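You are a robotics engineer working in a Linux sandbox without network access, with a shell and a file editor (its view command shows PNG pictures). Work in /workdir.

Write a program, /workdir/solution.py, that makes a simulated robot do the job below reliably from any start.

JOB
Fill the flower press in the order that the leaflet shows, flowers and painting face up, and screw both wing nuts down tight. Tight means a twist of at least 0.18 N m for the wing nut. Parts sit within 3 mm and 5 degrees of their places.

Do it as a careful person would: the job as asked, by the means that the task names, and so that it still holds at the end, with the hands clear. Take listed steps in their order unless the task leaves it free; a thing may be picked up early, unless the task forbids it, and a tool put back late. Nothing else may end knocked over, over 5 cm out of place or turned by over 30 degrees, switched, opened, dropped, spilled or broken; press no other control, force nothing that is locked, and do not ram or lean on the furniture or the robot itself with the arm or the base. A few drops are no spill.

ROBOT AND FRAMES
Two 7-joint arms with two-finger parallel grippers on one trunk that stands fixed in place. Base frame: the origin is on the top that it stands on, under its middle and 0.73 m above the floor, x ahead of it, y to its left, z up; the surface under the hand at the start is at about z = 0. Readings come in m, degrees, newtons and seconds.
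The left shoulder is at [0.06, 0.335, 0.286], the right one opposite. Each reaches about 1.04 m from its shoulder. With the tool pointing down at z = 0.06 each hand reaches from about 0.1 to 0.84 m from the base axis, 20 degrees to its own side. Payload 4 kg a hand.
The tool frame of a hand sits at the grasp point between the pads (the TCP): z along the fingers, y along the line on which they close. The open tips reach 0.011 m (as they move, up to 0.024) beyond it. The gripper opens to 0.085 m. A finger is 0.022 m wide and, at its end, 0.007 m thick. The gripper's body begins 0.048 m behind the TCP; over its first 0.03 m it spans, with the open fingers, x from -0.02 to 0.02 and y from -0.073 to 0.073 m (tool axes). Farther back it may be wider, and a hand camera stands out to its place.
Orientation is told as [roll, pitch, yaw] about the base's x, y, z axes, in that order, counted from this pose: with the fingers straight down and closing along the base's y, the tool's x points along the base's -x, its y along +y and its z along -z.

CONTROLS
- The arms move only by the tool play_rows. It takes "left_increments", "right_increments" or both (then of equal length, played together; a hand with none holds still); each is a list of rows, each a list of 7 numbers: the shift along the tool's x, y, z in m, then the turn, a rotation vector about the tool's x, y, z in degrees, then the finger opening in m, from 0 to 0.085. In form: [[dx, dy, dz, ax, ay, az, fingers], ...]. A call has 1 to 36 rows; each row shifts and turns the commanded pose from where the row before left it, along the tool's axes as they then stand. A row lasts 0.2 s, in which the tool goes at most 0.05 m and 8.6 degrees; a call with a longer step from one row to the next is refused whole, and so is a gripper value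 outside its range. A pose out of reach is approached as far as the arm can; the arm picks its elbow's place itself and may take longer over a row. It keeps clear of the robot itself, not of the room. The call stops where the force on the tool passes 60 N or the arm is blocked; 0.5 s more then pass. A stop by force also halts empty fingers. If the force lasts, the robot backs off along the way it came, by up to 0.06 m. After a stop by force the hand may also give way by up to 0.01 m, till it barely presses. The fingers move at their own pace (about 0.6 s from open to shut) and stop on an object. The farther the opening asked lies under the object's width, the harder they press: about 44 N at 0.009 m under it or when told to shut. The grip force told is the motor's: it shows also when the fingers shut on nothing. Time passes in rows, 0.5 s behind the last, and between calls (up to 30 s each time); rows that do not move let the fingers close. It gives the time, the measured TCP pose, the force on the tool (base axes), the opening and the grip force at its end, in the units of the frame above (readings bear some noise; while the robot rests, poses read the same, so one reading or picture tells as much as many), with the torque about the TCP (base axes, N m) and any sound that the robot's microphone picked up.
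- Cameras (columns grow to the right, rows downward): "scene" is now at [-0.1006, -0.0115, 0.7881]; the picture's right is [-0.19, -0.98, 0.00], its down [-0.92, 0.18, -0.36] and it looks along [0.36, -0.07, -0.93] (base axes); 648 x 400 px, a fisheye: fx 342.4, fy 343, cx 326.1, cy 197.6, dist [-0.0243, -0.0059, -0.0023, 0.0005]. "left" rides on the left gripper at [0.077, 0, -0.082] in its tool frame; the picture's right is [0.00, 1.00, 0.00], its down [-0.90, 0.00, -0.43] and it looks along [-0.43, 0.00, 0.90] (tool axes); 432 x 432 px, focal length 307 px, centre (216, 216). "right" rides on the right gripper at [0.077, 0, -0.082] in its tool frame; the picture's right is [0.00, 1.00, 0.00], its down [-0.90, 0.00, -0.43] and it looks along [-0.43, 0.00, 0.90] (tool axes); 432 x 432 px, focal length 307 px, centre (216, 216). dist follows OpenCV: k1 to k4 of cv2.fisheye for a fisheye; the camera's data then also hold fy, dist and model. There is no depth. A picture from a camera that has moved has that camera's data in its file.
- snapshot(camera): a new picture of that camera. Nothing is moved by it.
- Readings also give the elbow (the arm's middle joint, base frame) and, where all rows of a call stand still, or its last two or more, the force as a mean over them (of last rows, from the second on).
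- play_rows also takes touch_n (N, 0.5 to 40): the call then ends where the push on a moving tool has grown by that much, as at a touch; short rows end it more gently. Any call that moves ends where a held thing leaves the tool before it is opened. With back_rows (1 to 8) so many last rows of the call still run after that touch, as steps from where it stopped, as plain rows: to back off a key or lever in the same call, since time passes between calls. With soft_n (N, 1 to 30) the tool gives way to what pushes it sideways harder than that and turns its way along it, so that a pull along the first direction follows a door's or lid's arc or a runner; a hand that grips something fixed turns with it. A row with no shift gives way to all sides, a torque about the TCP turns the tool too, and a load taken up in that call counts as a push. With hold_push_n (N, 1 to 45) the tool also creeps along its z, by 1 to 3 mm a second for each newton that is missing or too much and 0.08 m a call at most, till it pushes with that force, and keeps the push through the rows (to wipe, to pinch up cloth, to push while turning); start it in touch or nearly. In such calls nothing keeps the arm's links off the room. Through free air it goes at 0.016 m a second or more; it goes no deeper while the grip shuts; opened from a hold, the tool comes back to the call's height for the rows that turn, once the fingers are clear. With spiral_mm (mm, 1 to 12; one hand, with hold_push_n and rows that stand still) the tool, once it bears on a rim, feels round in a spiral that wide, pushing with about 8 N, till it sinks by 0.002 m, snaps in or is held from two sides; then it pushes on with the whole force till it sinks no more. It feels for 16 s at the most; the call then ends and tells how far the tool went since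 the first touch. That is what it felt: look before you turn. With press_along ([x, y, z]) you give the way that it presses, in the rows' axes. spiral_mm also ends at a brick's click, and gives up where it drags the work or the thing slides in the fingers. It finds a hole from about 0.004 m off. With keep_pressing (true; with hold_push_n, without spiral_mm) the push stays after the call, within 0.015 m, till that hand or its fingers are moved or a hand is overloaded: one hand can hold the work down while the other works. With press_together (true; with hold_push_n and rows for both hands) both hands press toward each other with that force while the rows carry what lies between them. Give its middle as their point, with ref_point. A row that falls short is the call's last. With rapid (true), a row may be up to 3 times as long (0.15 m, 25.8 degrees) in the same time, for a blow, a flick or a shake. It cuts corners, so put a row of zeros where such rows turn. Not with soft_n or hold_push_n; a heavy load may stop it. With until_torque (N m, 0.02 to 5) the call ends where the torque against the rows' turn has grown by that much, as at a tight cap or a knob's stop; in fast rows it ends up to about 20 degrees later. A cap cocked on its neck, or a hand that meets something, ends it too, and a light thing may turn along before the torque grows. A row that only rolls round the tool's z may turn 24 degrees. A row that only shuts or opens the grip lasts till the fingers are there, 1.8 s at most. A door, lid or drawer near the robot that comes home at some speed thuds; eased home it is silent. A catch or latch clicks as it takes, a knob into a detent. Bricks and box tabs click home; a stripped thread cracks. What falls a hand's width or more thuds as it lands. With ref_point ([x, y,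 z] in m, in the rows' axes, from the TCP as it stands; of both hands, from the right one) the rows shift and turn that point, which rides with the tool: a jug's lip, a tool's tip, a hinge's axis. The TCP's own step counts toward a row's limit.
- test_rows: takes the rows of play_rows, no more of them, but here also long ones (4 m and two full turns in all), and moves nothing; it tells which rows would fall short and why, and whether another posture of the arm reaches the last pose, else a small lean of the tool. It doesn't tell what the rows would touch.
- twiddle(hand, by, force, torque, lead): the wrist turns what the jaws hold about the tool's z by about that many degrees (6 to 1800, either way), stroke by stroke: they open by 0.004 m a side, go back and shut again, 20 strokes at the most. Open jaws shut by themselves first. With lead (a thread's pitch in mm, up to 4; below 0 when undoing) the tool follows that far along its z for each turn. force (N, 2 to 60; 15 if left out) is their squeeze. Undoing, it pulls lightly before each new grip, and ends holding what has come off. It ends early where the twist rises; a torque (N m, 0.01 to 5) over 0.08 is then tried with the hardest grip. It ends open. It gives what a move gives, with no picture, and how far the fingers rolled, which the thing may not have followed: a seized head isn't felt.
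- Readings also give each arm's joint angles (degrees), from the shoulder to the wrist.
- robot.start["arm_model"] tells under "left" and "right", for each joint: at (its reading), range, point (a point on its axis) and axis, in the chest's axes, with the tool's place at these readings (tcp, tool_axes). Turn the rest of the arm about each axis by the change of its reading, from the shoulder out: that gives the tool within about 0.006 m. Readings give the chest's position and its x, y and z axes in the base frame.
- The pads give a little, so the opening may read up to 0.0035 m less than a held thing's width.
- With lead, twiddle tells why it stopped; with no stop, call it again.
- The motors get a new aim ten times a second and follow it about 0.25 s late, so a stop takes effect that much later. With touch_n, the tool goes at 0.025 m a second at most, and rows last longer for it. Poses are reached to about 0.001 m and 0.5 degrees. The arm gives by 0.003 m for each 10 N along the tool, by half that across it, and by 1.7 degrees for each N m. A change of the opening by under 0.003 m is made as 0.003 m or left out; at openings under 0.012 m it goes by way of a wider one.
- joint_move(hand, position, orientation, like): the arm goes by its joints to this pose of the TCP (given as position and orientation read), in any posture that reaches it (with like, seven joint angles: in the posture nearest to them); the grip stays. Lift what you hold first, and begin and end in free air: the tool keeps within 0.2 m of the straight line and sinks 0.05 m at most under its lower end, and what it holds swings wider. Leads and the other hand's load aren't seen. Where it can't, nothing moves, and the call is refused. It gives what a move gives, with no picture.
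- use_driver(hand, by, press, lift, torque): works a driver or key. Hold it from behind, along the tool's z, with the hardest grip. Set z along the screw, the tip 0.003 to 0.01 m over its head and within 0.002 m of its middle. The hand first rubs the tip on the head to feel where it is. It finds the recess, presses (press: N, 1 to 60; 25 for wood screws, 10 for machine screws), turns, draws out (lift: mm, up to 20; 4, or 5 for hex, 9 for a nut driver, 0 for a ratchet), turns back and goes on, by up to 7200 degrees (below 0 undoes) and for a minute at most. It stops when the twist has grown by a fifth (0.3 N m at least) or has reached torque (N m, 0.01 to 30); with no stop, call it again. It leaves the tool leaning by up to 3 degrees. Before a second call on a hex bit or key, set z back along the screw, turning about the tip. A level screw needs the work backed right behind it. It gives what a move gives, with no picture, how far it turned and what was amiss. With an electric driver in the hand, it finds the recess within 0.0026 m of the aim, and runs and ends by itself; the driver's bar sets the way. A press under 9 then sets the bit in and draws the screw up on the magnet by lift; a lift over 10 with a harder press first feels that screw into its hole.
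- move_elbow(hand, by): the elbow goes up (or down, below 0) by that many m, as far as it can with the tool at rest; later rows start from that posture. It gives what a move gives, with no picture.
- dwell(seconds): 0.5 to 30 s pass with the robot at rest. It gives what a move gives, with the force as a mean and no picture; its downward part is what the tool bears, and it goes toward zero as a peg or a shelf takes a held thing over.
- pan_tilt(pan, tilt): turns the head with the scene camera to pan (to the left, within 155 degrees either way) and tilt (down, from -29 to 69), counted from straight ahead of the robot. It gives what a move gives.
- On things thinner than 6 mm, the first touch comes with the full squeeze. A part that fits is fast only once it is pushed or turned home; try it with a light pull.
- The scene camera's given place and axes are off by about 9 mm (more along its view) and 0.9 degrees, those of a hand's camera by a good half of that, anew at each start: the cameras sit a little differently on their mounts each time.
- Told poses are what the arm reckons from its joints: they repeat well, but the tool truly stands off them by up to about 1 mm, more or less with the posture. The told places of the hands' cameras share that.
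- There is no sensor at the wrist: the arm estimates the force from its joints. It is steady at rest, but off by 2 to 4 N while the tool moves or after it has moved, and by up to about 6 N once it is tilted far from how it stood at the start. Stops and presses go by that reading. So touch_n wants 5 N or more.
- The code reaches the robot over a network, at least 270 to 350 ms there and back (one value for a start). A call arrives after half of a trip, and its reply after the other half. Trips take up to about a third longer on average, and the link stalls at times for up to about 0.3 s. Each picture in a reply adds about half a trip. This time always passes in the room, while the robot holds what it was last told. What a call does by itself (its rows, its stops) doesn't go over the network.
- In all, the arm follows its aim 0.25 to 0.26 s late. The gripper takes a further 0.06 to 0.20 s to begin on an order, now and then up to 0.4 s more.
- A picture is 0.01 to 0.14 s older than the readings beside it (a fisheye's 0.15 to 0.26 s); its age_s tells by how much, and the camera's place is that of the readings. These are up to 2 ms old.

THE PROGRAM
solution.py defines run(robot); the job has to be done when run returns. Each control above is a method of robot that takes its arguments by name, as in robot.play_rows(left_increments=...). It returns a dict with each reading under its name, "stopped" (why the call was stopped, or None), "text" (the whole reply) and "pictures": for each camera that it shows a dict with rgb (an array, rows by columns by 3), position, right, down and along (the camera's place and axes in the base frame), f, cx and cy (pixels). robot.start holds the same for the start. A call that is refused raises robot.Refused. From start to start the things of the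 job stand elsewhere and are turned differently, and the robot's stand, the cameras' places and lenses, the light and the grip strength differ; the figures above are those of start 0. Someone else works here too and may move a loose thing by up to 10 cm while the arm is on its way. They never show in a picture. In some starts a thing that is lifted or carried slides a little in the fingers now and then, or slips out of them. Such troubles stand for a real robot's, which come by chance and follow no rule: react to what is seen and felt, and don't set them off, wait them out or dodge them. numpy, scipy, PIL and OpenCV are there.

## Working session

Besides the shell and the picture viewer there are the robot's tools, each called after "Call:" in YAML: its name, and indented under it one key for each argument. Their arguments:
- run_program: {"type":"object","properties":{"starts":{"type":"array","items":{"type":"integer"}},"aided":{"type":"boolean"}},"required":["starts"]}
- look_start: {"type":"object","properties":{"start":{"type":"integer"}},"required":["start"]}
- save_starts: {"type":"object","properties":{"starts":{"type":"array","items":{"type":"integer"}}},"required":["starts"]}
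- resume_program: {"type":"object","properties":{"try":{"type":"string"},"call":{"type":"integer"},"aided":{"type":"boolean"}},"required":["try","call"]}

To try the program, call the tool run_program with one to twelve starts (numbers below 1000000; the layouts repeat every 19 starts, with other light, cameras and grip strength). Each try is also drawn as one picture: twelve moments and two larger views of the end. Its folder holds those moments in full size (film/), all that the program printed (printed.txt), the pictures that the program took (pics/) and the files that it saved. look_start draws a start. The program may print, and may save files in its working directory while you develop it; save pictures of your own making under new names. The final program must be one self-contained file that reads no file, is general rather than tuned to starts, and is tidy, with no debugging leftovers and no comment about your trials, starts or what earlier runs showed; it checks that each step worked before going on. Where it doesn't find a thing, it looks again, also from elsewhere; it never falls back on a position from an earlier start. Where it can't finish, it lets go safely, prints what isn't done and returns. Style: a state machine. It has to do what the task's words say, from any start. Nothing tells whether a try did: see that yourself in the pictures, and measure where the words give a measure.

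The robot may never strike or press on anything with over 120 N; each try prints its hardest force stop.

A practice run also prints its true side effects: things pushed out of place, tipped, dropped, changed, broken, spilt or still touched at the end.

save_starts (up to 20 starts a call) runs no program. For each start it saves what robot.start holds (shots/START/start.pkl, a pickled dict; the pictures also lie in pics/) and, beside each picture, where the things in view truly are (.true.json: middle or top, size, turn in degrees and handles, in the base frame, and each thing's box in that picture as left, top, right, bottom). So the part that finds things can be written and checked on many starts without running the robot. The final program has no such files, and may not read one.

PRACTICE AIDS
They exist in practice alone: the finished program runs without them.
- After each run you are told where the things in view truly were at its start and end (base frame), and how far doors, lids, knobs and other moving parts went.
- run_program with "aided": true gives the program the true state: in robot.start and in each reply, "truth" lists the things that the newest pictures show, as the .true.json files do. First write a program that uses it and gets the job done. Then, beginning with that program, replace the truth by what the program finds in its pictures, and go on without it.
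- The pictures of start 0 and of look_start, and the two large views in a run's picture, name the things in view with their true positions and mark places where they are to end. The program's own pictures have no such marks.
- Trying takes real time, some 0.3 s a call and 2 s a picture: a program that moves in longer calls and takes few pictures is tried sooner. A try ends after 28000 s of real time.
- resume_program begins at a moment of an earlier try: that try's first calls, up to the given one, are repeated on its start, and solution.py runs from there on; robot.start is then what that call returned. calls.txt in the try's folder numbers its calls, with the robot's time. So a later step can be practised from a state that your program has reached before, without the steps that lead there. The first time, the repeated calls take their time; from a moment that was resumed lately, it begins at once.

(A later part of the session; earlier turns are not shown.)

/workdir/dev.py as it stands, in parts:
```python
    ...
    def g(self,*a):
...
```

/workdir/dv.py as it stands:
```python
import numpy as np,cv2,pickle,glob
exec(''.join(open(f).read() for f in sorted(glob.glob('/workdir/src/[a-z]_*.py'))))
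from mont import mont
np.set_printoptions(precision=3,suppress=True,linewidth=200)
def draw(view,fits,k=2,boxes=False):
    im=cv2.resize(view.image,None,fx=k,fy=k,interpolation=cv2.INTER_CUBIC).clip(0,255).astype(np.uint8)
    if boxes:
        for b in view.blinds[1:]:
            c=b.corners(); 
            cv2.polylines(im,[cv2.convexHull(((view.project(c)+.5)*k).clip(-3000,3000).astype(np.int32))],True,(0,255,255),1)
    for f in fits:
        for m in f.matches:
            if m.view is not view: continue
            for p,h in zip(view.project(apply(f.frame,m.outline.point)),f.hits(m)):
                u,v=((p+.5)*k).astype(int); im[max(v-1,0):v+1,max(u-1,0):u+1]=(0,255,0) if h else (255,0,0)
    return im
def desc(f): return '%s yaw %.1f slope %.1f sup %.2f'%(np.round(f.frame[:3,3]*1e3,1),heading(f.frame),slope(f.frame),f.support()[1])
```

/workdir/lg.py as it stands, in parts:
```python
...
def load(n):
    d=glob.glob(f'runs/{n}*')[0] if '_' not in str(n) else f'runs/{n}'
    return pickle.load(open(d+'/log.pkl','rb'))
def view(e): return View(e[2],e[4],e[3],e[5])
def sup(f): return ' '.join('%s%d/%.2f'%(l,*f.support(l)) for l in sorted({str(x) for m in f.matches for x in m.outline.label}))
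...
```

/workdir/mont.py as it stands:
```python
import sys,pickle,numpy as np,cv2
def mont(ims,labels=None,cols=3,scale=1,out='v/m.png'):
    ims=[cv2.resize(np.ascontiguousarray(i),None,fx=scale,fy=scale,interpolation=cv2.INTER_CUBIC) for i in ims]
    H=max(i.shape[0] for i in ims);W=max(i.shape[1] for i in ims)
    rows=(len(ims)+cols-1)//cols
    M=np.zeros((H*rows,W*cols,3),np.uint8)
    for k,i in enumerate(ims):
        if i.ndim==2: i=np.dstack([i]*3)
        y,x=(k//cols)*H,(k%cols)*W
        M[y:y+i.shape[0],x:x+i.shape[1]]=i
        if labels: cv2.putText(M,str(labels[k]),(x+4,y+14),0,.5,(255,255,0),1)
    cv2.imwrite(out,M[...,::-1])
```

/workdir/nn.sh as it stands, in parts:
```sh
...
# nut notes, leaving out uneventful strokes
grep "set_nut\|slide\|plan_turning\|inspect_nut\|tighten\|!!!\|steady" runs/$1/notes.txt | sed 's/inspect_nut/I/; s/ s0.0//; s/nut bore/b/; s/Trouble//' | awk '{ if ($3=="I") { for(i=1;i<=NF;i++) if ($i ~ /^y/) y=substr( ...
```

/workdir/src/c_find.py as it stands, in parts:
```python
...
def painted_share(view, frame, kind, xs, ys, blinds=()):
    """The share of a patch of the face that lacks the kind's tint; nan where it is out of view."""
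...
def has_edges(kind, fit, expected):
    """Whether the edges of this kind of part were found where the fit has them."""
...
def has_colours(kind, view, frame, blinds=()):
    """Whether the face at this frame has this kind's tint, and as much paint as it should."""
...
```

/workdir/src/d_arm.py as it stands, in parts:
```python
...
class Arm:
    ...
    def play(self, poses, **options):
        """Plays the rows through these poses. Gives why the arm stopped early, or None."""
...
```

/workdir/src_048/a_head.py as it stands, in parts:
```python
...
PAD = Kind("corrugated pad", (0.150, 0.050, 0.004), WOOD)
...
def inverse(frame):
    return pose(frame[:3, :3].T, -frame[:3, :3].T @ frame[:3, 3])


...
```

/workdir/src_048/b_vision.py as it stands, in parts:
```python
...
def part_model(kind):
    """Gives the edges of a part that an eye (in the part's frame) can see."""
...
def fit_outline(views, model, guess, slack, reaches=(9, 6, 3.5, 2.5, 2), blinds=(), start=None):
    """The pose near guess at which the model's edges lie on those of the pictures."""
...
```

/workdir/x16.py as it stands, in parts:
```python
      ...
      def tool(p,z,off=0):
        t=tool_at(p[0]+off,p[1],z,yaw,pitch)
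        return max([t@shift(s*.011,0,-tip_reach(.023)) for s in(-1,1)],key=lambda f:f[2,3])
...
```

Call:
run_program:
  starts: [96,98,103,106,108,110,112,95,101,105,109,111]

```text
start 96: the program ran to its end; ended at 1673 s after 823 calls; force stops 0; side effects: none; picture: runs/053_start96/film.png
truly, at the start (base frame, m): flower press base middle [0.209, 0.277, 0.034], turned -157.0 degrees; daisy blotter middle [0.26, 0.472, 0.018], turned 14.0 degrees; corrugated pad middle [0.241, 0.071, 0.018], turned -18.0 degrees; fern blotter middle [0.22, 0.627, 0.018], turned 14.0 degrees; corrugated pad middle [0.216, -0.005, 0.018], turned -18.0 degrees; pansy blotter middle [0.28, 0.395, 0.018], turned 14.0 degrees; corrugated pad middle [0.192, -0.081, 0.018], turned -18.0 degrees; poppy blotter middle [0.24, 0.55, 0.018], turned 14.0 degrees; corrugated pad middle [0.168, -0.157, 0.018], turned -18.0 degrees; painted top board middle [0.426, 0.205, 0.006], turned 98.0 degrees; steel washer middle [0.451, 0.398, 0.022], turned 88.0 degrees; steel washer middle [0.44, -0.032, 0.022], turned 67.0 degrees; wing nut middle [0.454, 0.458, 0.03], turned 88.0 degrees; wing nut middle [0.417, -0.088, 0.03], turned 67.0 degrees; peg block middle [0.428, -0.06, 0.013], turned -113.0 degrees; drying rest middle [0.204, -0.043, 0.008], turned -108.0 degrees
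truly, at the end (base frame, m): flower press base middle [0.211, 0.277, 0.034], turned -157.0 degrees; daisy blotter middle [0.212, 0.278, 0.017], turned 22.0 degrees; fern blotter middle [0.212, 0.277, 0.024], turned 23.0 degrees; painted top board middle [0.209, 0.277, 0.049], turned 24.0 degrees; steel washer middle [0.267, 0.301, 0.056], turned 120.0 degrees; wing nut middle [0.268, 0.301, 0.065], turned -116.0 degrees; picture card middle [0.348, -0.6, 0.055], turned -90.0 degrees; picture card middle [0.398, -0.6, 0.055], turned -90.0 degrees; picture card middle [0.348, -0.52, 0.055], turned -90.0 degrees; picture card middle [0.398, -0.52, 0.055], turned -90.0 degrees; card rack middle [0.373, -0.56, 0.015], turned -90.0 degrees; spindle knob middle [0.263, -0.54, 0.012], turned 90.0 degrees; zoetrope foot middle [0.313, -0.75, 0.041], turned -90.0 degrees; drying rest middle [0.25, 0.511, 0.008], turned -76.0 degrees; peg block middle [0.453, 0.428, 0.013], turned -92.0 degrees; picture card middle [0.348, -0.9, 0.055], turned -90.0 degrees
The press is filled and both wing nuts are tight.

start 98: the program ran to its end; ended at 1759 s after 866 calls; force stops 0; side effects: none; picture: runs/053_start98/film.png
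truly, at the start (base frame, m): flower press base middle [0.2, 0.195, 0.034], turned 128.0 degrees; daisy blotter middle [0.266, 0.425, 0.018], turned -7.0 degrees; corrugated pad middle [0.268, -0.032, 0.018], turned -15.0 degrees; fern blotter middle [0.285, 0.584, 0.018], turned -7.0 degrees; corrugated pad middle [0.247, -0.11, 0.018], turned -15.0 degrees; pansy blotter middle [0.256, 0.345, 0.018], turned -7.0 degrees; corrugated pad middle [0.226, -0.187, 0.018], turned -15.0 degrees; poppy blotter middle [0.275, 0.504, 0.018], turned -7.0 degrees; corrugated pad middle [0.206, -0.264, 0.018], turned -15.0 degrees; painted top board middle [0.382, 0.15, 0.006], turned -48.0 degrees; steel washer middle [0.424, 0.371, 0.022], turned 100.0 degrees; steel washer middle [0.422, -0.027, 0.022], turned 106.0 degrees; wing nut middle [0.413, 0.43, 0.03], turned 100.0 degrees; wing nut middle [0.439, -0.085, 0.03], turned 106.0 degrees; peg block middle [0.43, -0.056, 0.013], turned -74.0 degrees; peg block middle [0.419, 0.4, 0.013], turned -80.0 degrees
truly, at the end (base frame, m): flower press base middle [0.2, 0.194, 0.034], turned 128.0 degrees; daisy blotter middle [0.201, 0.193, 0.017], turned -52.0 degrees; fern blotter middle [0.201, 0.193, 0.024], turned -52.0 degrees; painted top board middle [0.2, 0.194, 0.049], turned -52.0 degrees; steel washer middle [0.238, 0.144, 0.056], turned 74.0 degrees; wing nut middle [0.238, 0.145, 0.066], turned -174.0 degrees; picture card middle [0.348, -0.65, 0.055], turned -90.0 degrees; picture card middle [0.298, -0.65, 0.055], turned -90.0 degrees; picture card middle [0.348, -0.57, 0.055], turned -90.0 degrees; picture card middle [0.298, -0.57, 0.055], turned -90.0 degrees; card rack middle [0.323, -0.61, 0.015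], turned -90.0 degrees; spindle knob middle [0.213, -0.59, 0.012], turned 90.0 degrees; drying rest middle [0.27, 0.464, 0.008], turned -97.0 degrees; zoetrope foot middle [0.263, -0.8, 0.041], turned -90.0 degrees; rim ring middle [0.313, -0.425, 0.007], turned -90.0 degrees; peg block middle [0.419, 0.4, 0.013], turned -80.0 degrees
The press is filled and both wing nuts are tight.

start 103: the program ran to its end; ended at 1573 s after 787 calls; force stops 0; side effects: none; picture: runs/053_start103/film.png
truly, at the start (base frame, m): flower press base middle [0.279, -0.013, 0.034], turned 10.0 degrees; daisy blotter middle [0.27, 0.2, 0.018], turned 5.0 degrees; corrugated pad middle [0.32, -0.254, 0.018], turned -3.0 degrees; fern blotter middle [0.256, 0.359, 0.018], turned 5.0 degrees; corrugated pad middle [0.316, -0.334, 0.018], turned -3.0 degrees; pansy blotter middle [0.277, 0.12, 0.018], turned 5.0 degrees; corrugated pad middle [0.311, -0.414, 0.018], turned -3.0 degrees; poppy blotter middle [0.263, 0.28, 0.018], turned 5.0 degrees; corrugated pad middle [0.306, -0.494, 0.018], turned -3.0 degrees; painted top board middle [0.435, -0.064, 0.006], turned 97.0 degrees; steel washer middle [0.435, 0.166, 0.022], turned 109.0 degrees; steel washer middle [0.481, -0.262, 0.022], turned 72.0 degrees; wing nut middle [0.416, 0.223, 0.03], turned 109.0 degrees; wing nut middle [0.463, -0.319, 0.03], turned 72.0 degrees; peg block middle [0.472, -0.291, 0.013], turned -108.0 degrees; leaflet middle [0.596, 0.022, 0.133], turned -88.0 degrees
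truly, at the end (base frame, m): flower press base middle [0.274, -0.005, 0.034], turned 2.0 degrees; painted top board middle [0.273, -0.004, 0.049], turned -177.0 degrees; steel washer middle [0.335, -0.003, 0.056], turned 85.0 degrees; wing nut middle [0.336, -0.003, 0.065], turned -170.0 degrees; rim ring middle [0.363, -0.675, 0.007], turned -90.0 degrees; picture card middle [0.348, -0.82, 0.055], turned -90.0 degrees; picture card middle [0.398, -0.82, 0.055], turned -90.0 degrees; teal painting smock middle [0.499, 0.783, 0.024], its own corners (two of the hem, then the upper outer ends) [[0.512, 0.879, 0.005], [0.587, 0.697, 0.003], [0.523, 0.74, 0.008], [0.444, 0.778, 0.003]], the middle of its top edge [0.564, 0.807, 0.001], 20% lying open; picture card middle [0.348, -0.9, 0.055], turned -90.0 degrees; card rack middle [0.373, -0.86, 0.015], turned -90.0 degrees; picture card middle [0.398, -0.9, 0.055], turned -90.0 degrees; drying rest middle [0.313, -0.374, 0.008], turned -93.0 degrees; peg block middle [0.472, -0.29, 0.013], turned -107.0 degrees
The press is filled and both wing nuts are tight.

start 106: the program ran to its end; ended at 1509 s after 786 calls; force stops 0; side effects: none; picture: runs/053_start106/film.png
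truly, at the start (base frame, m): flower press base middle [0.312, -0.003, 0.034], turned -15.0 degrees; daisy blotter middle [0.244, 0.208, 0.018], turned -25.0 degrees; corrugated pad middle [0.222, -0.162, 0.018], turned 21.0 degrees; fern blotter middle [0.312, 0.352, 0.018], turned -25.0 degrees; corrugated pad middle [0.251, -0.236, 0.018], turned 21.0 degrees; pansy blotter middle [0.209, 0.135, 0.018], turned -25.0 degrees; corrugated pad middle [0.279, -0.311, 0.018], turned 21.0 degrees; poppy blotter middle [0.278, 0.28, 0.018], turned -25.0 degrees; corrugated pad middle [0.308, -0.386, 0.018], turned 21.0 degrees; painted top board middle [0.467, 0.067, 0.006], turned -81.0 degrees; steel washer middle [0.48, 0.205, 0.022], turned 79.0 degrees; steel washer middle [0.437, -0.231, 0.022], turned 65.0 degrees; wing nut middle [0.491, 0.264, 0.03], turned 79.0 degrees; wing nut middle [0.411, -0.286, 0.03], turned 65.0 degrees; peg block middle [0.486, 0.234, 0.013], turned -101.0 degrees; peg block middle [0.424, -0.258, 0.013], turned -115.0 degrees
truly, at the end (base frame, m): flower press base middle [0.307, -0.003, 0.034], turned -21.0 degrees; painted top board middle [0.307, -0.003, 0.049], turned 159.0 degrees; steel washer middle [0.365, -0.025, 0.056], turned 52.0 degrees; wing nut middle [0.365, -0.026, 0.065], turned 166.0 degrees; picture card middle [0.348, -0.72, 0.055], turned -90.0 degrees; picture card middle [0.398, -0.72, 0.055], turned -90.0 degrees; rim ring middle [0.363, -0.575, 0.007], turned -90.0 degrees; picture card middle [0.348, -0.8, 0.055], turned -90.0 degrees; picture card middle [0.398, -0.8, 0.055], turned -90.0 degrees; spindle knob middle [0.263, -0.74, 0.012], turned 90.0 degrees; card rack middle [0.373, -0.76,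 0.015], turned -90.0 degrees; teal painting smock middle [0.499, 0.883, 0.024], its own corners (two of the hem, then the upper outer ends) [[0.512, 0.979, 0.005], [0.587, 0.797, 0.003], [0.523, 0.84, 0.008], [0.444, 0.877, 0.003]], the middle of its top edge [0.565, 0.907, 0.001], 20% lying open; zoetrope foot middle [0.313, -0.95, 0.041], turned -90.0 degrees; drying rest middle [0.265, -0.274, 0.008], turned -69.0 degrees
The press is filled and both wing nuts are tight.

start 108: the program ran to its end; ended at 1548 s after 798 calls; force stops 0; side effects: none; picture: runs/053_start108/film.png
truly, at the start (base frame, m): flower press base middle [0.395, -0.015, 0.034], turned 155.0 degrees; daisy blotter middle [0.317, 0.178, 0.018], turned 0.0 degrees; corrugated pad middle [0.29, -0.226, 0.018], turned 1.0 degrees; fern blotter middle [0.316, 0.338, 0.018], turned 0.0 degrees; corrugated pad middle [0.291, -0.306, 0.018], turned 1.0 degrees; pansy blotter middle [0.318, 0.098, 0.018], turned 0.0 degrees; corrugated pad middle [0.293, -0.386, 0.018], turned 1.0 degrees; poppy blotter middle [0.316, 0.258, 0.018], turned 0.0 degrees; corrugated pad middle [0.294, -0.466, 0.018], turned 1.0 degrees; painted top board middle [0.205, -0.095, 0.006], turned -123.0 degrees; steel washer middle [0.463, 0.111, 0.022], turned 103.0 degrees; steel washer middle [0.414, -0.146, 0.022], turned 85.0 degrees; wing nut middle [0.45, 0.17, 0.03], turned 103.0 degrees; wing nut middle [0.408, -0.205, 0.03], turned 85.0 degrees; peg block middle [0.411, -0.176, 0.013], turned -95.0 degrees; peg block middle [0.457, 0.14, 0.013], turned -77.0 degrees
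truly, at the end (base frame, m): flower press base middle [0.4, -0.017, 0.034], turned 152.0 degrees; daisy blotter middle [0.401, -0.017, 0.017], turned 152.0 degrees; pansy blotter middle [0.401, -0.017, 0.031], turned 153.0 degrees; corrugated pad middle [0.401, -0.017, 0.028], turned -28.0 degrees; corrugated pad middle [0.4, -0.016, 0.021], turned 152.0 degrees; painted top board middle [0.4, -0.016, 0.049], turned 153.0 degrees; steel washer middle [0.455, -0.046, 0.056], turned 142.0 degrees; wing nut middle [0.455, -0.046, 0.065], turned -111.0 degrees; rim ring middle [0.363, -0.675, 0.007], turned -90.0 degrees; picture card middle [0.348, -0.82, 0.055], turned -90.0 degrees; picture card middle [0.398, -0.82, 0.055], turned -90.0 degrees; teal painting smock middle [0.499, 0.783, 0.024], its own corners (two of the hem, then the upper outer ends) [[0.512, 0.879, 0.005], [0.587, 0.697, 0.003], [0.523, 0.74, 0.008], [0.444, 0.778, 0.003]], the middle of its top edge [0.564, 0.807, 0.001], 20% lying open; picture card middle [0.348, -0.9, 0.055], turned -90.0 degrees; card rack middle [0.373, -0.86, 0.015], turned -90.0 degrees; picture card middle [0.398, -0.9, 0.055], turned -90.0 degrees; drying rest middle [0.292, -0.346, 0.008], turned -89.0 degrees
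carry: the corrugated pad can't be made out in the fingers
The press is filled and both wing nuts are tight.

start 110: the program ran to its end; ended at 1619 s after 811 calls; force stops 0; side effects: none; picture: runs/053_start110/film.png
truly, at the start (base frame, m): flower press base middle [0.23, 0.019, 0.034], turned 139.0 degrees; daisy blotter middle [0.234, 0.273, 0.018], turned 15.0 degrees; corrugated pad middle [0.215, -0.165, 0.018], turned 17.0 degrees; fern blotter middle [0.191, 0.427, 0.018], turned 15.0 degrees; corrugated pad middle [0.238, -0.242, 0.018], turned 17.0 degrees; pansy blotter middle [0.255, 0.196, 0.018], turned 15.0 degrees; corrugated pad middle [0.262, -0.318, 0.018], turned 17.0 degrees; poppy blotter middle [0.213, 0.35, 0.018], turned 15.0 degrees; corrugated pad middle [0.285, -0.394, 0.018], turned 17.0 degrees; painted top board middle [0.427, 0.006, 0.006], turned -121.0 degrees; steel washer middle [0.384, 0.162, 0.022], turned 91.0 degrees; steel washer middle [0.437, -0.225, 0.022], turned 88.0 degrees; wing nut middle [0.383, 0.222, 0.03], turned 91.0 degrees; wing nut middle [0.435, -0.285, 0.03], turned 88.0 degrees; peg block middle [0.384, 0.192, 0.013], turned -89.0 degrees; drying rest middle [0.223, 0.312, 0.008], turned -75.0 degrees
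truly, at the end (base frame, m): flower press base middle [0.225, 0.021, 0.034], turned 133.0 degrees; painted top board middle [0.226, 0.021, 0.049], turned -46.0 degrees; steel washer middle [0.267, -0.024, 0.056], turned 93.0 degrees; steel washer middle [0.182, 0.066, 0.056], turned 102.0 degrees; wing nut middle [0.268, -0.024, 0.065], turned -157.0 degrees; wing nut middle [0.182, 0.066, 0.065], turned -78.0 degrees; picture card middle [0.348, -0.72, 0.055], turned -90.0 degrees; picture card middle [0.398, -0.72, 0.055], turned -90.0 degrees; rim ring middle [0.363, -0.575, 0.007], turned -90.0 degrees; picture card middle [0.348, -0.8, 0.055], turned -90.0 degrees; picture card middle [0.398, -0.8, 0.055], turned -90.0 degrees; spindle knob middle [0.263, -0.74, 0.012], turned 90.0 degrees; card rack middle [0.373, -0.76, 0.015], turned -90.0 degrees; teal painting smock middle [0.499, 0.883, 0.024], its own corners (two of the hem, then the upper outer ends) [[0.512, 0.979, 0.005], [0.587, 0.797, 0.003], [0.523, 0.84, 0.008], [0.444, 0.877, 0.003]], the middle of its top edge [0.565, 0.907, 0.001], 20% lying open; drying rest middle [0.223, 0.312, 0.008], turned -75.0 degrees; zoetrope foot middle [0.313, -0.95, 0.041], turned -90.0 degrees
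thread: the washer has met a bolt's tip
The press is filled and both wing nuts are tight.

start 112: the program ran to its end; ended at 1509 s after 794 calls; force stops 0; side effects: none; picture: runs/053_start112/film.png
truly, at the start (base frame, m): flower press base middle [0.301, 0.05, 0.034], turned -76.0 degrees; daisy blotter middle [0.281, 0.296, 0.018], turned -22.0 degrees; corrugated pad middle [0.332, -0.105, 0.018], turned 0.0 degrees; fern blotter middle [0.342, 0.444, 0.018], turned -22.0 degrees; corrugated pad middle [0.333, -0.185, 0.018], turned 0.0 degrees; pansy blotter middle [0.25, 0.222, 0.018], turned -22.0 degrees; corrugated pad middle [0.333, -0.265, 0.018], turned 0.0 degrees; poppy blotter middle [0.311, 0.37, 0.018], turned -22.0 degrees; corrugated pad middle [0.334, -0.345, 0.018], turned 0.0 degrees; painted top board middle [0.133, -0.194, 0.006], turned 90.0 degrees; steel washer middle [0.446, 0.246, 0.022], turned 87.0 degrees; steel washer middle [0.449, -0.144, 0.022], turned 94.0 degrees; wing nut middle [0.449, 0.306, 0.03], turned 87.0 degrees; wing nut middle [0.454, -0.203, 0.03], turned 94.0 degrees; peg block middle [0.448, 0.276, 0.013], turned -93.0 degrees; leaflet middle [0.615, 0.017, 0.133], turned -90.0 degrees
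truly, at the end (base frame, m): flower press base middle [0.294, 0.054, 0.034], turned -87.0 degrees; daisy blotter middle [0.293, 0.055, 0.017], turned -87.0 degrees; corrugated pad middle [0.293, 0.055, 0.035], turned -87.0 degrees; painted top board middle [0.294, 0.056, 0.049], turned -86.0 degrees; steel washer middle [0.297, -0.007, 0.056], turned 55.0 degrees; steel washer middle [0.29, 0.117, 0.056], turned 131.0 degrees; wing nut middle [0.297, -0.007, 0.065], turned 158.0 degrees; wing nut middle [0.29, 0.116, 0.065], turned -85.0 degrees; picture card middle [0.348, -0.72, 0.055], turned -90.0 degrees; picture card middle [0.398, -0.72, 0.055], turned -90.0 degrees; rim ring middle [0.363, -0.575, 0.007], turned -90.0 degrees; picture card middle [0.348, -0.8, 0.055], turned -90.0 degrees; picture card middle [0.398, -0.8, 0.055], turned -90.0 degrees; spindle knob middle [0.263, -0.74, 0.012], turned 90.0 degrees; card rack middle [0.373, -0.76, 0.015], turned -90.0 degrees; drying rest middle [0.296, 0.333, 0.008], turned -112.0 degrees
The press is filled and both wing nuts are tight.

start 95: the program ran to its end; ended at 1603 s after 812 calls; force stops 0; side effects: none; picture: runs/053_start95/film.png
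truly, at the start (base frame, m): flower press base middle [0.294, -0.053, 0.034], turned 75.0 degrees; daisy blotter middle [0.222, 0.18, 0.018], turned -10.0 degrees; corrugated pad middle [0.246, -0.199, 0.018], turned -5.0 degrees; fern blotter middle [0.249, 0.337, 0.018], turned -10.0 degrees; corrugated pad middle [0.239, -0.279, 0.018], turned -5.0 degrees; pansy blotter middle [0.208, 0.101, 0.018], turned -10.0 degrees; corrugated pad middle [0.232, -0.358, 0.018], turned -5.0 degrees; poppy blotter middle [0.235, 0.258, 0.018], turned -10.0 degrees; corrugated pad middle [0.225, -0.438, 0.018], turned -5.0 degrees; painted top board middle [0.425, -0.031, 0.006], turned 93.0 degrees; steel washer middle [0.377, 0.096, 0.022], turned 107.0 degrees; steel washer middle [0.362, -0.328, 0.022], turned 124.0 degrees; wing nut middle [0.359, 0.153, 0.03], turned 107.0 degrees; wing nut middle [0.395, -0.378, 0.03], turned 124.0 degrees; leaflet middle [0.62, -0.113, 0.133], turned -88.0 degrees; peg block middle [0.368, 0.125, 0.013], turned -73.0 degrees
truly, at the end (base frame, m): flower press base middle [0.294, -0.053, 0.034], turned 75.0 degrees; painted top board middle [0.293, -0.053, 0.049], turned 75.0 degrees; steel washer middle [0.309, 0.006, 0.056], turned 38.0 degrees; steel washer middle [0.278, -0.114, 0.056], turned 113.0 degrees; wing nut middle [0.31, 0.007, 0.066], turned -169.0 degrees; wing nut middle [0.278, -0.113, 0.066], turned -92.0 degrees; rim ring middle [0.363, -0.675, 0.007], turned -90.0 degrees; picture card middle [0.348, -0.82, 0.055], turned -90.0 degrees; picture card middle [0.398, -0.82, 0.055], turned -90.0 degrees; teal painting smock middle [0.499, 0.783, 0.024], its own corners (two of the hem, then the upper outer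 ends) [[0.512, 0.879, 0.005], [0.587, 0.697, 0.003], [0.523, 0.74, 0.008], [0.444, 0.778, 0.003]], the middle of its top edge [0.564, 0.807, 0.001], 20% lying open; spindle knob middle [0.263, -0.84, 0.012], turned 90.0 degrees; picture card middle [0.348, -0.9, 0.055], turned -90.0 degrees; card rack middle [0.373, -0.86, 0.015], turned -90.0 degrees; picture card middle [0.398, -0.9, 0.055], turned -90.0 degrees; peg block middle [0.379, -0.353, 0.013], turned -56.0 degrees; drying rest middle [0.235, -0.318, 0.008], turned -95.0 degrees
The press is filled and both wing nuts are tight.

start 101: the program ran to its end; ended at 1591 s after 794 calls; force stops 0; side effects: none; picture: runs/053_start101/film.png
truly, at the start (base frame, m): flower press base middle [0.228, -0.224, 0.034], turned -15.0 degrees; daisy blotter middle [0.19, 0.049, 0.018], turned 0.0 degrees; corrugated pad middle [0.303, -0.345, 0.018], turned 4.0 degrees; fern blotter middle [0.189, 0.209, 0.018], turned 0.0 degrees; corrugated pad middle [0.309, -0.425, 0.018], turned 4.0 degrees; pansy blotter middle [0.19, -0.031, 0.018], turned 0.0 degrees; corrugated pad middle [0.314, -0.505, 0.018], turned 4.0 degrees; poppy blotter middle [0.189, 0.129, 0.018], turned 0.0 degrees; corrugated pad middle [0.32, -0.584, 0.018], turned 4.0 degrees; painted top board middle [0.412, -0.105, 0.006], turned 139.0 degrees; steel washer middle [0.47, 0.009, 0.022], turned 89.0 degrees; steel washer middle [0.464, -0.303, 0.022], turned 95.0 degrees; wing nut middle [0.471, 0.069, 0.03], turned 89.0 degrees; wing nut middle [0.469, -0.363, 0.03], turned 95.0 degrees; peg block middle [0.466, -0.333, 0.013], turned -85.0 degrees; drying rest middle [0.312, -0.465, 0.008], turned -86.0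 degrees
truly, at the end (base frame, m): flower press base middle [0.225, -0.226, 0.034], turned -25.0 degrees; corrugated pad middle [0.227, -0.226, 0.035], turned -25.0 degrees; fern blotter middle [0.225, -0.225, 0.024], turned 155.0 degrees; corrugated pad middle [0.225, -0.225, 0.028], turned -25.0 degrees; pansy blotter middle [0.227, -0.225, 0.031], turned 155.0 degrees; corrugated pad middle [0.227, -0.225, 0.021], turned -25.0 degrees; painted top board middle [0.226, -0.225, 0.049], turned 156.0 degrees; steel washer middle [0.281, -0.252, 0.056], turned 124.0 degrees; wing nut middle [0.282, -0.252, 0.066], turned -56.0 degrees; teal painting smock middle [0.499, 0.683, 0.024], its own corners (two of the hem, then the upper outer ends) [[0.512, 0.779, 0.005], [0.587, 0.597, 0.003], [0.523, 0.64, 0.008], [0.444, 0.678, 0.003]], the middle of its top edge [0.564, 0.707, 0.001], 20% lying open; rim ring middle [0.363, -0.775, 0.007], turned -90.0 degrees; drying rest middle [0.312, -0.465, 0.008], turned -86.0 degrees; picture card middle [0.348, -0.92, 0.055], turned -90.0 degrees; picture card middle [0.398, -0.92, 0.055], turned -90.0 degrees; peg block middle [0.466, -0.333, 0.013], turned -85.0 degrees; spindle knob middle [0.263, -0.94, 0.012], turned 90.0 degrees
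The press is filled and both wing nuts are tight.

start 105: the program ran to its end; ended at 1682 s after 854 calls; force stops 0; side effects: none; picture: runs/053_start105/film.png
truly, at the start (base frame, m): flower press base middle [0.178, 0.186, 0.034], turned 152.0 degrees; daisy blotter middle [0.239, 0.457, 0.018], turned -15.0 degrees; corrugated pad middle [0.252, 0.044, 0.018], turned -24.0 degrees; fern blotter middle [0.281, 0.611, 0.018], turned -15.0 degrees; corrugated pad middle [0.219, -0.029, 0.018], turned -24.0 degrees; pansy blotter middle [0.218, 0.38, 0.018], turned -15.0 degrees; corrugated pad middle [0.186, -0.102, 0.018], turned -24.0 degrees; poppy blotter middle [0.26, 0.534, 0.018], turned -15.0 degrees; corrugated pad middle [0.154, -0.175, 0.018], turned -24.0 degrees; painted top board middle [0.393, 0.232, 0.006], turned 22.0 degrees; steel washer middle [0.412, 0.458, 0.022], turned 92.0 degrees; steel washer middle [0.387, 0.022, 0.022], turned 77.0 degrees; wing nut middle [0.409, 0.517, 0.03], turned 92.0 degrees; wing nut middle [0.373, -0.036, 0.03], turned 77.0 degrees; peg block middle [0.411, 0.487, 0.013], turned -88.0 degrees; peg block middle [0.38, -0.007, 0.013], turned -103.0 degrees
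truly, at the end (base frame, m): flower press base middle [0.179, 0.185, 0.034], turned 152.0 degrees; daisy blotter middle [0.178, 0.185, 0.017], turned -28.0 degrees; fern blotter middle [0.178, 0.186, 0.024], turned -28.0 degrees; corrugated pad middle [0.178, 0.185, 0.021], turned -28.0 degrees; corrugated pad middle [0.178, 0.184, 0.028], turned 152.0 degrees; painted top board middle [0.178, 0.186, 0.049], turned -27.0 degrees; steel washer middle [0.233, 0.156, 0.056], turned 54.0 degrees; wing nut middle [0.233, 0.156, 0.065], turned -172.0 degrees; picture card middle [0.348, -0.6, 0.055], turned -90.0 degrees; picture card middle [0.398, -0.6, 0.055], turned -90.0 degrees; picture card middle [0.348, -0.52, 0.055], turned -90.0 degrees; picture card middle [0.398, -0.52, 0.055], turned -90.0 degrees; card rack middle [0.373, -0.56, 0.015], turned -90.0 degrees; spindle knob middle [0.263, -0.54, 0.012], turned 90.0 degrees; zoetrope foot middle [0.313, -0.75, 0.041], turned -90.0 degrees; drying rest middle [0.249, 0.496, 0.008], turned -105.0 degrees
take: a finger has met something beside the top board
The press is filled and both wing nuts are tight.

start 109: the program ran to its end; ended at 1756 s after 845 calls; force stops 0; side effects: none; picture: runs/053_start109/film.png
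truly, at the start (base frame, m): flower press base middle [0.177, -0.181, 0.034], turned 170.0 degrees; daisy blotter middle [0.203, 0.093, 0.018], turned -22.0 degrees; corrugated pad middle [0.307, -0.349, 0.018], turned -4.0 degrees; fern blotter middle [0.262, 0.241, 0.018], turned -22.0 degrees; corrugated pad middle [0.301, -0.428, 0.018], turned -4.0 degrees; pansy blotter middle [0.173, 0.019, 0.018], turned -22.0 degrees; corrugated pad middle [0.295, -0.508, 0.018], turned -4.0 degrees; poppy blotter middle [0.232, 0.167, 0.018], turned -22.0 degrees; corrugated pad middle [0.289, -0.588, 0.018], turned -4.0 degrees; painted top board middle [0.417, -0.126, 0.006], turned -14.0 degrees; steel washer middle [0.492, 0.02, 0.022], turned 64.0 degrees; steel washer middle [0.446, -0.248, 0.022], turned 91.0 degrees; wing nut middle [0.518, 0.074, 0.03], turned 64.0 degrees; wing nut middle [0.447, -0.308, 0.03], turned 91.0 degrees; peg block middle [0.505, 0.047, 0.013], turned -116.0 degrees; peg block middle [0.447, -0.278, 0.013], turned -89.0 degrees
truly, at the end (base frame, m): flower press base middle [0.178, -0.182, 0.034], turned 169.0 degrees; painted top board middle [0.178, -0.182, 0.049], turned 170.0 degrees; steel washer middle [0.238, -0.194, 0.056], turned 86.0 degrees; steel washer middle [0.117, -0.171, 0.056], turned -17.0 degrees; wing nut middle [0.239, -0.194, 0.065], turned 148.0 degrees; wing nut middle [0.117, -0.17, 0.065], turned 105.0 degrees; teal painting smock middle [0.499, 0.683, 0.024], its own corners (two of the hem, then the upper outer ends) [[0.512, 0.779, 0.005], [0.587, 0.597, 0.003], [0.523, 0.64, 0.008], [0.444, 0.678, 0.003]], the middle of its top edge [0.564, 0.707, 0.001], 20% lying open; rim ring middle [0.363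, -0.775, 0.007], turned -90.0 degrees; drying rest middle [0.298, -0.468, 0.008], turned -94.0 degrees; picture card middle [0.348, -0.92, 0.055], turned -90.0 degrees; picture card middle [0.398, -0.92, 0.055], turned -90.0 degrees; spindle knob middle [0.263, -0.94, 0.012], turned 90.0 degrees; card rack middle [0.373, -0.96, 0.015], turned -90.0 degrees; picture card middle [0.348, -1.0, 0.055], turned -90.0 degrees; picture card middle [0.398, -1.0, 0.055], turned -90.0 degrees; peg block middle [0.447, -0.278, 0.013], turned -89.0 degrees
plan_turning: no arm can turn the nut
The press is filled and both wing nuts are tight.

start 111: the program ran to its end; ended at 1664 s after 858 calls; force stops 0; side effects: none; picture: runs/053_start111/film.png
truly, at the start (base frame, m): flower press base middle [0.211, 0.244, 0.034], turned -157.0 degrees; daisy blotter middle [0.234, 0.438, 0.018], turned 3.0 degrees; corrugated pad middle [0.145, -0.016, 0.018], turned 25.0 degrees; corrugated pad middle [0.179, -0.089, 0.018], turned 25.0 degrees; pansy blotter middle [0.238, 0.358, 0.018], turned 3.0 degrees; corrugated pad middle [0.213, -0.161, 0.018], turned 25.0 degrees; poppy blotter middle [0.229, 0.518, 0.018], turned 3.0 degrees; corrugated pad middle [0.247, -0.234, 0.018], turned 25.0 degrees; painted top board middle [0.401, 0.162, 0.006], turned 104.0 degrees; steel washer middle [0.4, 0.405, 0.022], turned 52.0 degrees; steel washer middle [0.467, 0.007, 0.022], turned 68.0 degrees; wing nut middle [0.437, 0.452, 0.03], turned 52.0 degrees; wing nut middle [0.445, -0.048, 0.03], turned 68.0 degrees; peg block middle [0.418, 0.428, 0.013], turned -128.0 degrees; peg block middle [0.456, -0.02, 0.013], turned -112.0 degrees; drying rest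 middle [0.231, 0.478, 0.008], turned -87.0 degrees
truly, at the end (base frame, m): flower press base middle [0.21, 0.245, 0.034], turned -158.0 degrees; daisy blotter middle [0.21, 0.245, 0.017], turned 22.0 degrees; fern blotter middle [0.21, 0.244, 0.024], turned 22.0 degrees; corrugated pad middle [0.211, 0.245, 0.021], turned -158.0 degrees; painted top board middle [0.21, 0.245, 0.049], turned 23.0 degrees; steel washer middle [0.268, 0.268, 0.056], turned 74.0 degrees; wing nut middle [0.268, 0.269, 0.065], turned -149.0 degrees; picture card middle [0.348, -0.65, 0.055], turned -90.0 degrees; picture card middle [0.348, -0.57, 0.055], turned -90.0 degrees; picture card middle [0.398, -0.65, 0.055], turned -90.0 degrees; picture card middle [0.398, -0.57, 0.055], turned -90.0 degrees; card rack middle [0.373, -0.61, 0.015], turned -90.0 degrees; spindle knob middle [0.263, -0.59, 0.012], turned 90.0 degrees; drying rest middle [0.231, 0.478, 0.008], turned -87.0 degrees; zoetrope foot middle [0.313, -0.8, 0.041], turned -90.0 degrees; rim ring middle [0.363, -0.425, 0.007], turned -90.0 degrees
approach: the corrugated pad isn't where it was
approach: the corrugated pad isn't where it was
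approach: the corrugated pad isn't where it was
The press is filled and both wing nuts are tight.
```

```bash
cd /workdir; cp -r src src_053; for s in 96 98 103 106 108 110 112 95 101 105 109 111; do echo "== $s"; grep "!!!\|-6:" runs/053_start$s/notes.txt | sed 's/.*\( [^ ]* [^ ]* [^ ]* -6:[^ ]*\).*/\1/' | cut -c1-150; done
```

```text
== 96
 0:-.14 10:-.01 20:.95 -6:.91
 10:.80 -6:.16 10:.95 -6:.47
== 98
 20:-.07 20:.07 11:.26 -6:-.10
 10:.48 10:.59 10:.69 -6:.59
 20:.04 20:.21 10:.30 -6:-.19
 20:.24 20:.19 15:.43 -6:.45
 0.07 0:.20 10:.43 -6:.42
 0.07 0:.12 10:.60 -6:.35
 0:.20 10:.58 10:.62 -6:.60
== 103
 20:.21 20:.29 11:.39 -6:.20
 20:.24 20:.54 10:.72 -6:.71
 20:.05 20:.74 10:.69 -6:.65
== 106
 20:-.09 20:-.01 20:.69 -6:.41
 20:-.02 20:-.06 10:.63 -6:.06
 10:.69 -6:.28 10:.89 -6:.52
== 108
!!! carry: Trouble("the corrugated pad can't be made out in the fingers")
 20:.21 20:.13 20:1.02 -6:.75
 20:.86 -6:.02 10:1.00 -6:.71
== 110
!!! thread: Trouble("the washer has met a bolt's tip")
 20:-.10 20:.01 20:.96 -6:.74
 20:.17 20:.25 10:1.12 -6:.49
== 112
 20:.04 20:.12 20:.68 -6:.60
 10:.13 20:.64 10:.86 -6:.54
== 95
 10:.09 20:.56 10:.61 -6:.49
 20:.12 20:.07 20:.78 -6:.52
== 101
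 20:.09 20:-.04 20:.94 -6:.83
 0:.10 10:.10 20:.80 -6:.75
== 105
!!! take: Trouble('a finger has met something beside the top board')
 10:.21 20:.32 20:.33 -6:.19
 20:.15 20:.19 16:.37 -6:.26
 0:.35 10:.27 20:.97 -6:.84
 10:.28 20:.75 10:.95 -6:.89
== 109
 20:.01 20:.24 10:.08 -6:.06
 20:.12 20:.58 10:.55 -6:.55
!!! plan_turning: Cramped('no arm can turn the nut')
 20:.49 10:.44 10:.54 -6:.44
== 111
!!! approach: Trouble("the corrugated pad isn't where it was")
!!! approach: Trouble("the corrugated pad isn't where it was")
!!! approach: Trouble("the corrugated pad isn't where it was")
 0:.04 10:.14 20:.87 -6:.76
 20:.18 20:.74 10:1.03 -6:.84
```

```bash
cd /workdir && grep -B3 -A4 "!!!" runs/053_start111/notes.txt | cut -c1-150 | head -50; grep -B3 -A6 "!!!" runs/053_start108/notes.txt | cut -c1-150;  grep -B3 -A8 "!!!" runs/053_start105/notes.txt | cut -c1-150; grep -B3 -A8 "!!!" runs/053_start109/notes.txt | cut -c1-150; cat lg.py
```

```text
464 c242 check_room [74:74] [211.5 244.8  16.4] y22.8 s0.0
469 c245 find_part [74:75] 
478 c248 plan [75:75] corrugated pad [144.6 -16.   19.1] y25.1 s0.0 right pitch 8 cost 0.7
!!! approach: Trouble("the corrugated pad isn't where it was")
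484 c250 approach [75:76] [144.6 -16.   19.1] y25.1 s0.0
488 c252 recover [76:76] 
488 c252 go_on [76:76] 
488 c252 check_room [76:76] [211.5 244.8  16.4] y22.8 s0.0
490 c255 find_part [76:77] 
490 c256 plan [77:77] corrugated pad [144.7 -16.1  20.6] y25.0 s0.0 right pitch 8 cost 0.7
!!! approach: Trouble("the corrugated pad isn't where it was")
493 c258 approach [77:78] [144.7 -16.1  20.6] y25.0 s0.0
496 c260 recover [78:78] 
496 c260 go_on [78:78] 
496 c260 check_room [78:78] [211.5 244.8  16.4] y22.8 s0.0
498 c263 find_part [78:79] 
498 c264 plan [79:79] corrugated pad [144.8 -15.9  20.7] y25.1 s0.0 right pitch 8 cost 0.7
!!! approach: Trouble("the corrugated pad isn't where it was")
502 c266 approach [79:80] [144.8 -15.9  20.7] y25.1 s0.0
505 c268 recover [80:80] 
505 c268 go_on [80:80] 
505 c268 check_room [80:80] [211.5 244.8  16.4] y22.8 s0.0
279 c131 plan [40:40] corrugated pad [ 291.7 -386.1   20.2] y0.9 s0.1 right pitch 8 cost 1.4
283 c133 approach [40:41] [ 293.  -386.5   20. ] y0.8 s0.1
292 c137 take [41:41] w 0.0502 f 21.3 hold [2.9 0.  9.9] y-0.0 s8.0
!!! carry: Trouble("the corrugated pad can't be made out in the fingers")
296 c141 carry [41:42] [394.6 -15.3  15.9] y154.7 s0.0 hold [2.9 0.  9.9] y-0.0 s8.0
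298 c142 recover [42:42] 
298 c142 go_on [42:42] 
303 c148 carry [42:44] [395.8 -15.6  16.4] y154.5 s0.0 hold [ 2.8 -0.3  9.2] y-0.3 s8.2
310 c154 line_up [44:47] hold [ 3.7  0.1 11.7] y-0.1 s8.2 end+15/0.80 hole+24/0.83 hole-24/0.79 side+38/0.95 side-38/0.95
313 c156 thread [47:48] hold [ 3.7 -0.  11.6] y-0.0 s8.0 end+15/0.73 hole+24/0.92 hole-24/0.88 side+37/0.92 side-37/0.92
502 c258 find_part [75:76] 
509 c261 plan [76:76] top board [392.2 232.7  10.4] y21.8 s0.1 left pitch 16 cost 0.9
514 c263 approach [76:77] [393.5 232.9  10.6] y21.7 s0.1
!!! take: Trouble('a finger has met something beside the top board')
519 c265 take [77:77] w 0.0701 f 0.6 hold [ 5.4  0.  12. ] y180.0 s16.0
522 c267 recover [77:77] 
522 c267 go_on [77:77] 
522 c267 check_room [77:77] [176.7 186.   15.6] y-27.6 s0.0
524 c270 find_part [77:78] 
530 c273 plan [78:78] top board [376.7 165.   10.3] y19.0 s0.2 right pitch 8 cost 0.9
536 c275 approach [78:79] [375.9 165.1  10.5] y19.0 s0.1
544 c279 take [79:79] w 0.0560 f 16.5 hold [ 2.7 -0.  11.1] y180.0 s8.0
1228 c600 carry_ring [150:152] [ 177.9 -184.1   16.2] y168.5 s0.0 hold [-2.8  0.1 13.3] y-0.3 s7.2
1231 c602 line_up [152:153] hold [-2.7  0.1 13.4] y-0.3 s6.9 bore24/0.88 rim26/0.96
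1237 c606 set_nut [153:154] dz -0.0 hold [-2.8  0.1 13.5] y-0.3 s6.6 bore24/0.62 rim26/0.88
!!! plan_turning: Cramped('no arm can turn the nut')
1237 c606 plan_turning [154:154] ?AttributeError("'NoneType' object has no attribute 'arm'")
1242 c608 recover [154:154] 
1242 c608 go_on [154:154] 
1242 c608 check_room [154:154] [ 177.9 -184.1   16.2] y168.5 s0.0
1247 c615 plan_slide [154:156] [ 178.9 -182.9   16. ] y168.6 s0.0 -> [ 330. -150.   16.] y130.0 s0.0 left pitch 8
1270 c624 slide_press [156:158] [ 330.  -149.5   16. ] y130.4 s0.0
1287 c629 plan_turning [158:158] right span 195 j7 -57
1294 c632 inspect_nut [158:160] [ 328.7 -149.8   16. ] y130.4 s0.0 gap 6.5
from dv import *
KINDS={k.name:k for k in (*SHEETS,TOP,BASE,BLOCK,WASHER,NUT)}
def load(n):
    d=glob.glob(f'runs/{n}*')[0] if '_' not in str(n) else f'runs/{n}'
    return pickle.load(open(d+'/log.pkl','rb'))
def view(e): return View(e[2],e[4],e[3],e[5])
def sup(f): return ' '.join('%s%d/%.2f'%(l,*f.support(l)) for l in sorted({str(x) for m in f.matches for x in m.outline.label}))
if __name__=='__main__':
    import sys
    L,S=load(sys.argv[1]); idx=eval('np.r_['+sys.argv[2]+']')
    mont([L[i][2]['rgb'] for i in idx],['%d %s'%(i,L[i][0]) for i in idx],int(sys.argv[3]) if len(sys.argv)>3 else 4,float(sys.argv[4]) if len(sys.argv)>4 else 1)
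```

View /workdir/runs/053_start111/film.png

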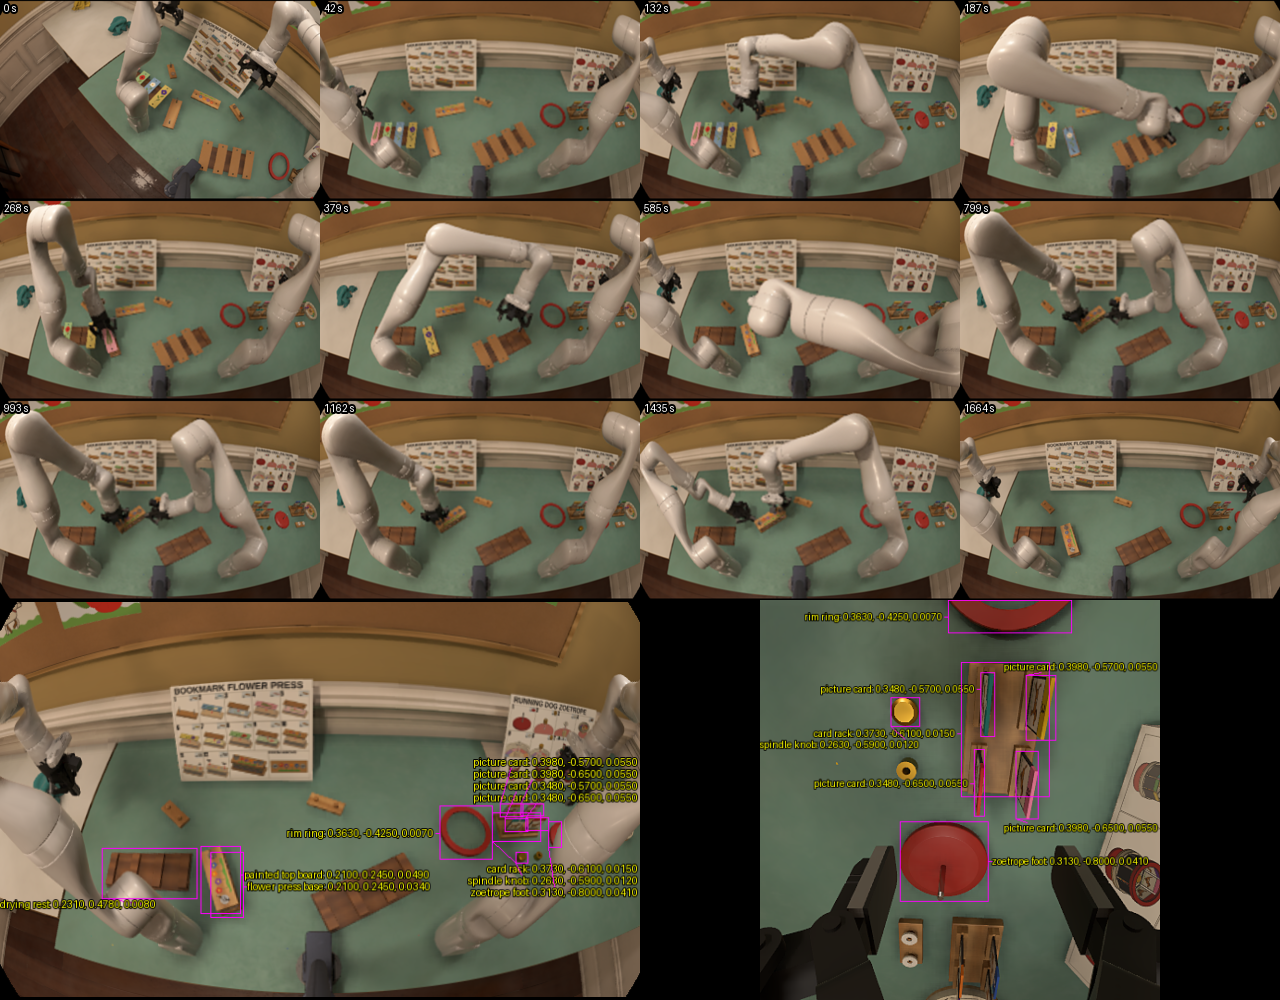

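```bash
cd /workdir && cat dv.py | head -20; grep -A8 "^505 c268 check" runs/053_start111/notes.txt | cut -c1-140; cat > t1.py <<'E'
from lg import *
L,S=load('053_start111')
for i in (75,77,79,81):
    e=L[i]; v=view(e); part=e[6]['part']
    for slack in (play(0.01, 0.004, 0.3, 5), play(0.015, 0.015, 10, 6)):
        f=fit_outline([v],part_model(PAD),part,slack,(9, 6, 3.5, 2.5, 2))
        print(i,e[0],sup(f),has_edges(PAD,f,True),has_colours(PAD,v,f.frame),painted_share(v,f.frame,PAD,(-.067,.067),(-.021,.021)),np.round(f.frame[:3,3]*1e3,1))
L,S=load('053_start108')
e=L[41]; v=view(e); g=e[6]['grip']
for slack,r in ((play(0.004, 0.003, 5, 2), (7, 4, 2.5, 2)), (play(0.015, 0.01, 15, 4), (30, 20, 12, 7, 4, 2.5, 2))):
    f=fit_outline([v],part_model(PAD),v.tool@inverse(g[1]),slack,r); print(sup(f))
L1,_=load('053_start111')
mont([L1[75][2]['rgb'],L1[81][2]['rgb'],e[2]['rgb']],['a','b','c'],3,1)
E
python3 t1.py
```

```text
import numpy as np,cv2,pickle,glob
exec(''.join(open(f).read() for f in sorted(glob.glob('/workdir/src/[a-z]_*.py'))))
from mont import mont
np.set_printoptions(precision=3,suppress=True,linewidth=200)
def draw(view,fits,k=2,boxes=False):
    im=cv2.resize(view.image,None,fx=k,fy=k,interpolation=cv2.INTER_CUBIC).clip(0,255).astype(np.uint8)
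    if boxes:
        for b in view.blinds[1:]:
            c=b.corners(); 
            cv2.polylines(im,[cv2.convexHull(((view.project(c)+.5)*k).clip(-3000,3000).astype(np.int32))],True,(0,255,255),1)
    for f in fits:
        for m in f.matches:
            if m.view is not view: continue
            for p,h in zip(view.project(apply(f.frame,m.outline.point)),f.hits(m)):
                u,v=((p+.5)*k).astype(int); im[max(v-1,0):v+1,max(u-1,0):u+1]=(0,255,0) if h else (255,0,0)
    return im
def desc(f): return '%s yaw %.1f slope %.1f sup %.2f'%(np.round(f.frame[:3,3]*1e3,1),heading(f.frame),slope(f.frame),f.support()[1])
505 c268 check_room [80:80] [211.5 244.8  16.4] y22.8 s0.0
507 c271 find_part [80:81] 
507 c272 plan [81:81] corrugated pad [144.6 -16.   20.8] y25.1 s0.0 right pitch 8 cost 0.7
510 c274 approach [81:82] [144.5 -15.8  20.5] y25.1 s0.0
518 c278 take [82:82] w 0.0500 f 18.7 hold [ 2.9 -0.   9.9] y180.0 s8.0
529 c284 carry [82:84] [210.7 245.2  16.6] y22.9 s0.0 hold [ 2.9 -0.2  8.7] y-179.6 s8.6
538 c292 line_up [84:88] hold [ 3.  -0.3  8.6] y-179.6 s8.6 end-15/0.87 hole-24/0.92 side+30/0.90 side-29/0.79
540 c294 thread [88:89] hold [ 2.9 -0.1  8.7] y-179.7 s8.5 end-15/0.40 hole-24/0.79 side+30/0.90 side-29/0.90
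546 c297 lay_down [89:89] 
75 approach end+15/1.00 end-15/1.00 hole+24/1.00 hole-24/0.38 side+48/1.00 side-48/1.00 False True 0.016591982490557045 [144.4 -15.8  20.2]
75 approach end+15/1.00 end-15/1.00 hole+24/1.00 hole-24/0.33 side+48/1.00 side-48/1.00 False True 0.01632274102407416 [144.4 -15.8  20.5]
77 approach end+15/1.00 end-15/1.00 hole+24/1.00 hole-24/0.29 side+48/1.00 side-48/1.00 False True 0.017632028363616437 [144.6 -15.9  20.6]
77 approach end+15/1.00 end-15/1.00 hole+24/1.00 hole-24/0.25 side+48/1.00 side-48/1.00 False True 0.017695359294661928 [144.7 -16.   20.8]
79 approach end+15/1.00 end-15/1.00 hole+24/1.00 hole-24/0.29 side+48/0.98 side-48/1.00 False True 0.018452781069764446 [144.5 -15.6  20.3]
79 approach end+15/1.00 end-15/1.00 hole+24/1.00 hole-24/0.25 side+48/1.00 side-48/1.00 False True 0.017823621156080383 [144.6 -15.6  20.5]
81 approach end+15/1.00 end-15/1.00 hole+24/1.00 hole-24/0.71 side+48/0.98 side-48/1.00 True True 0.017991405918520997 [144.5 -15.8  20.5]
81 approach end+15/1.00 end-15/1.00 hole+24/1.00 hole-24/0.62 side+48/0.98 side-48/1.00 True True 0.01813770996480968 [144.5 -15.8  20.6]
end+15/0.93 hole+24/0.42 hole-15/0.73 side+34/0.38 side-35/0.89
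end+15/0.87 hole+24/0.46 hole-15/0.73 side+34/0.35 side-35/0.91
```

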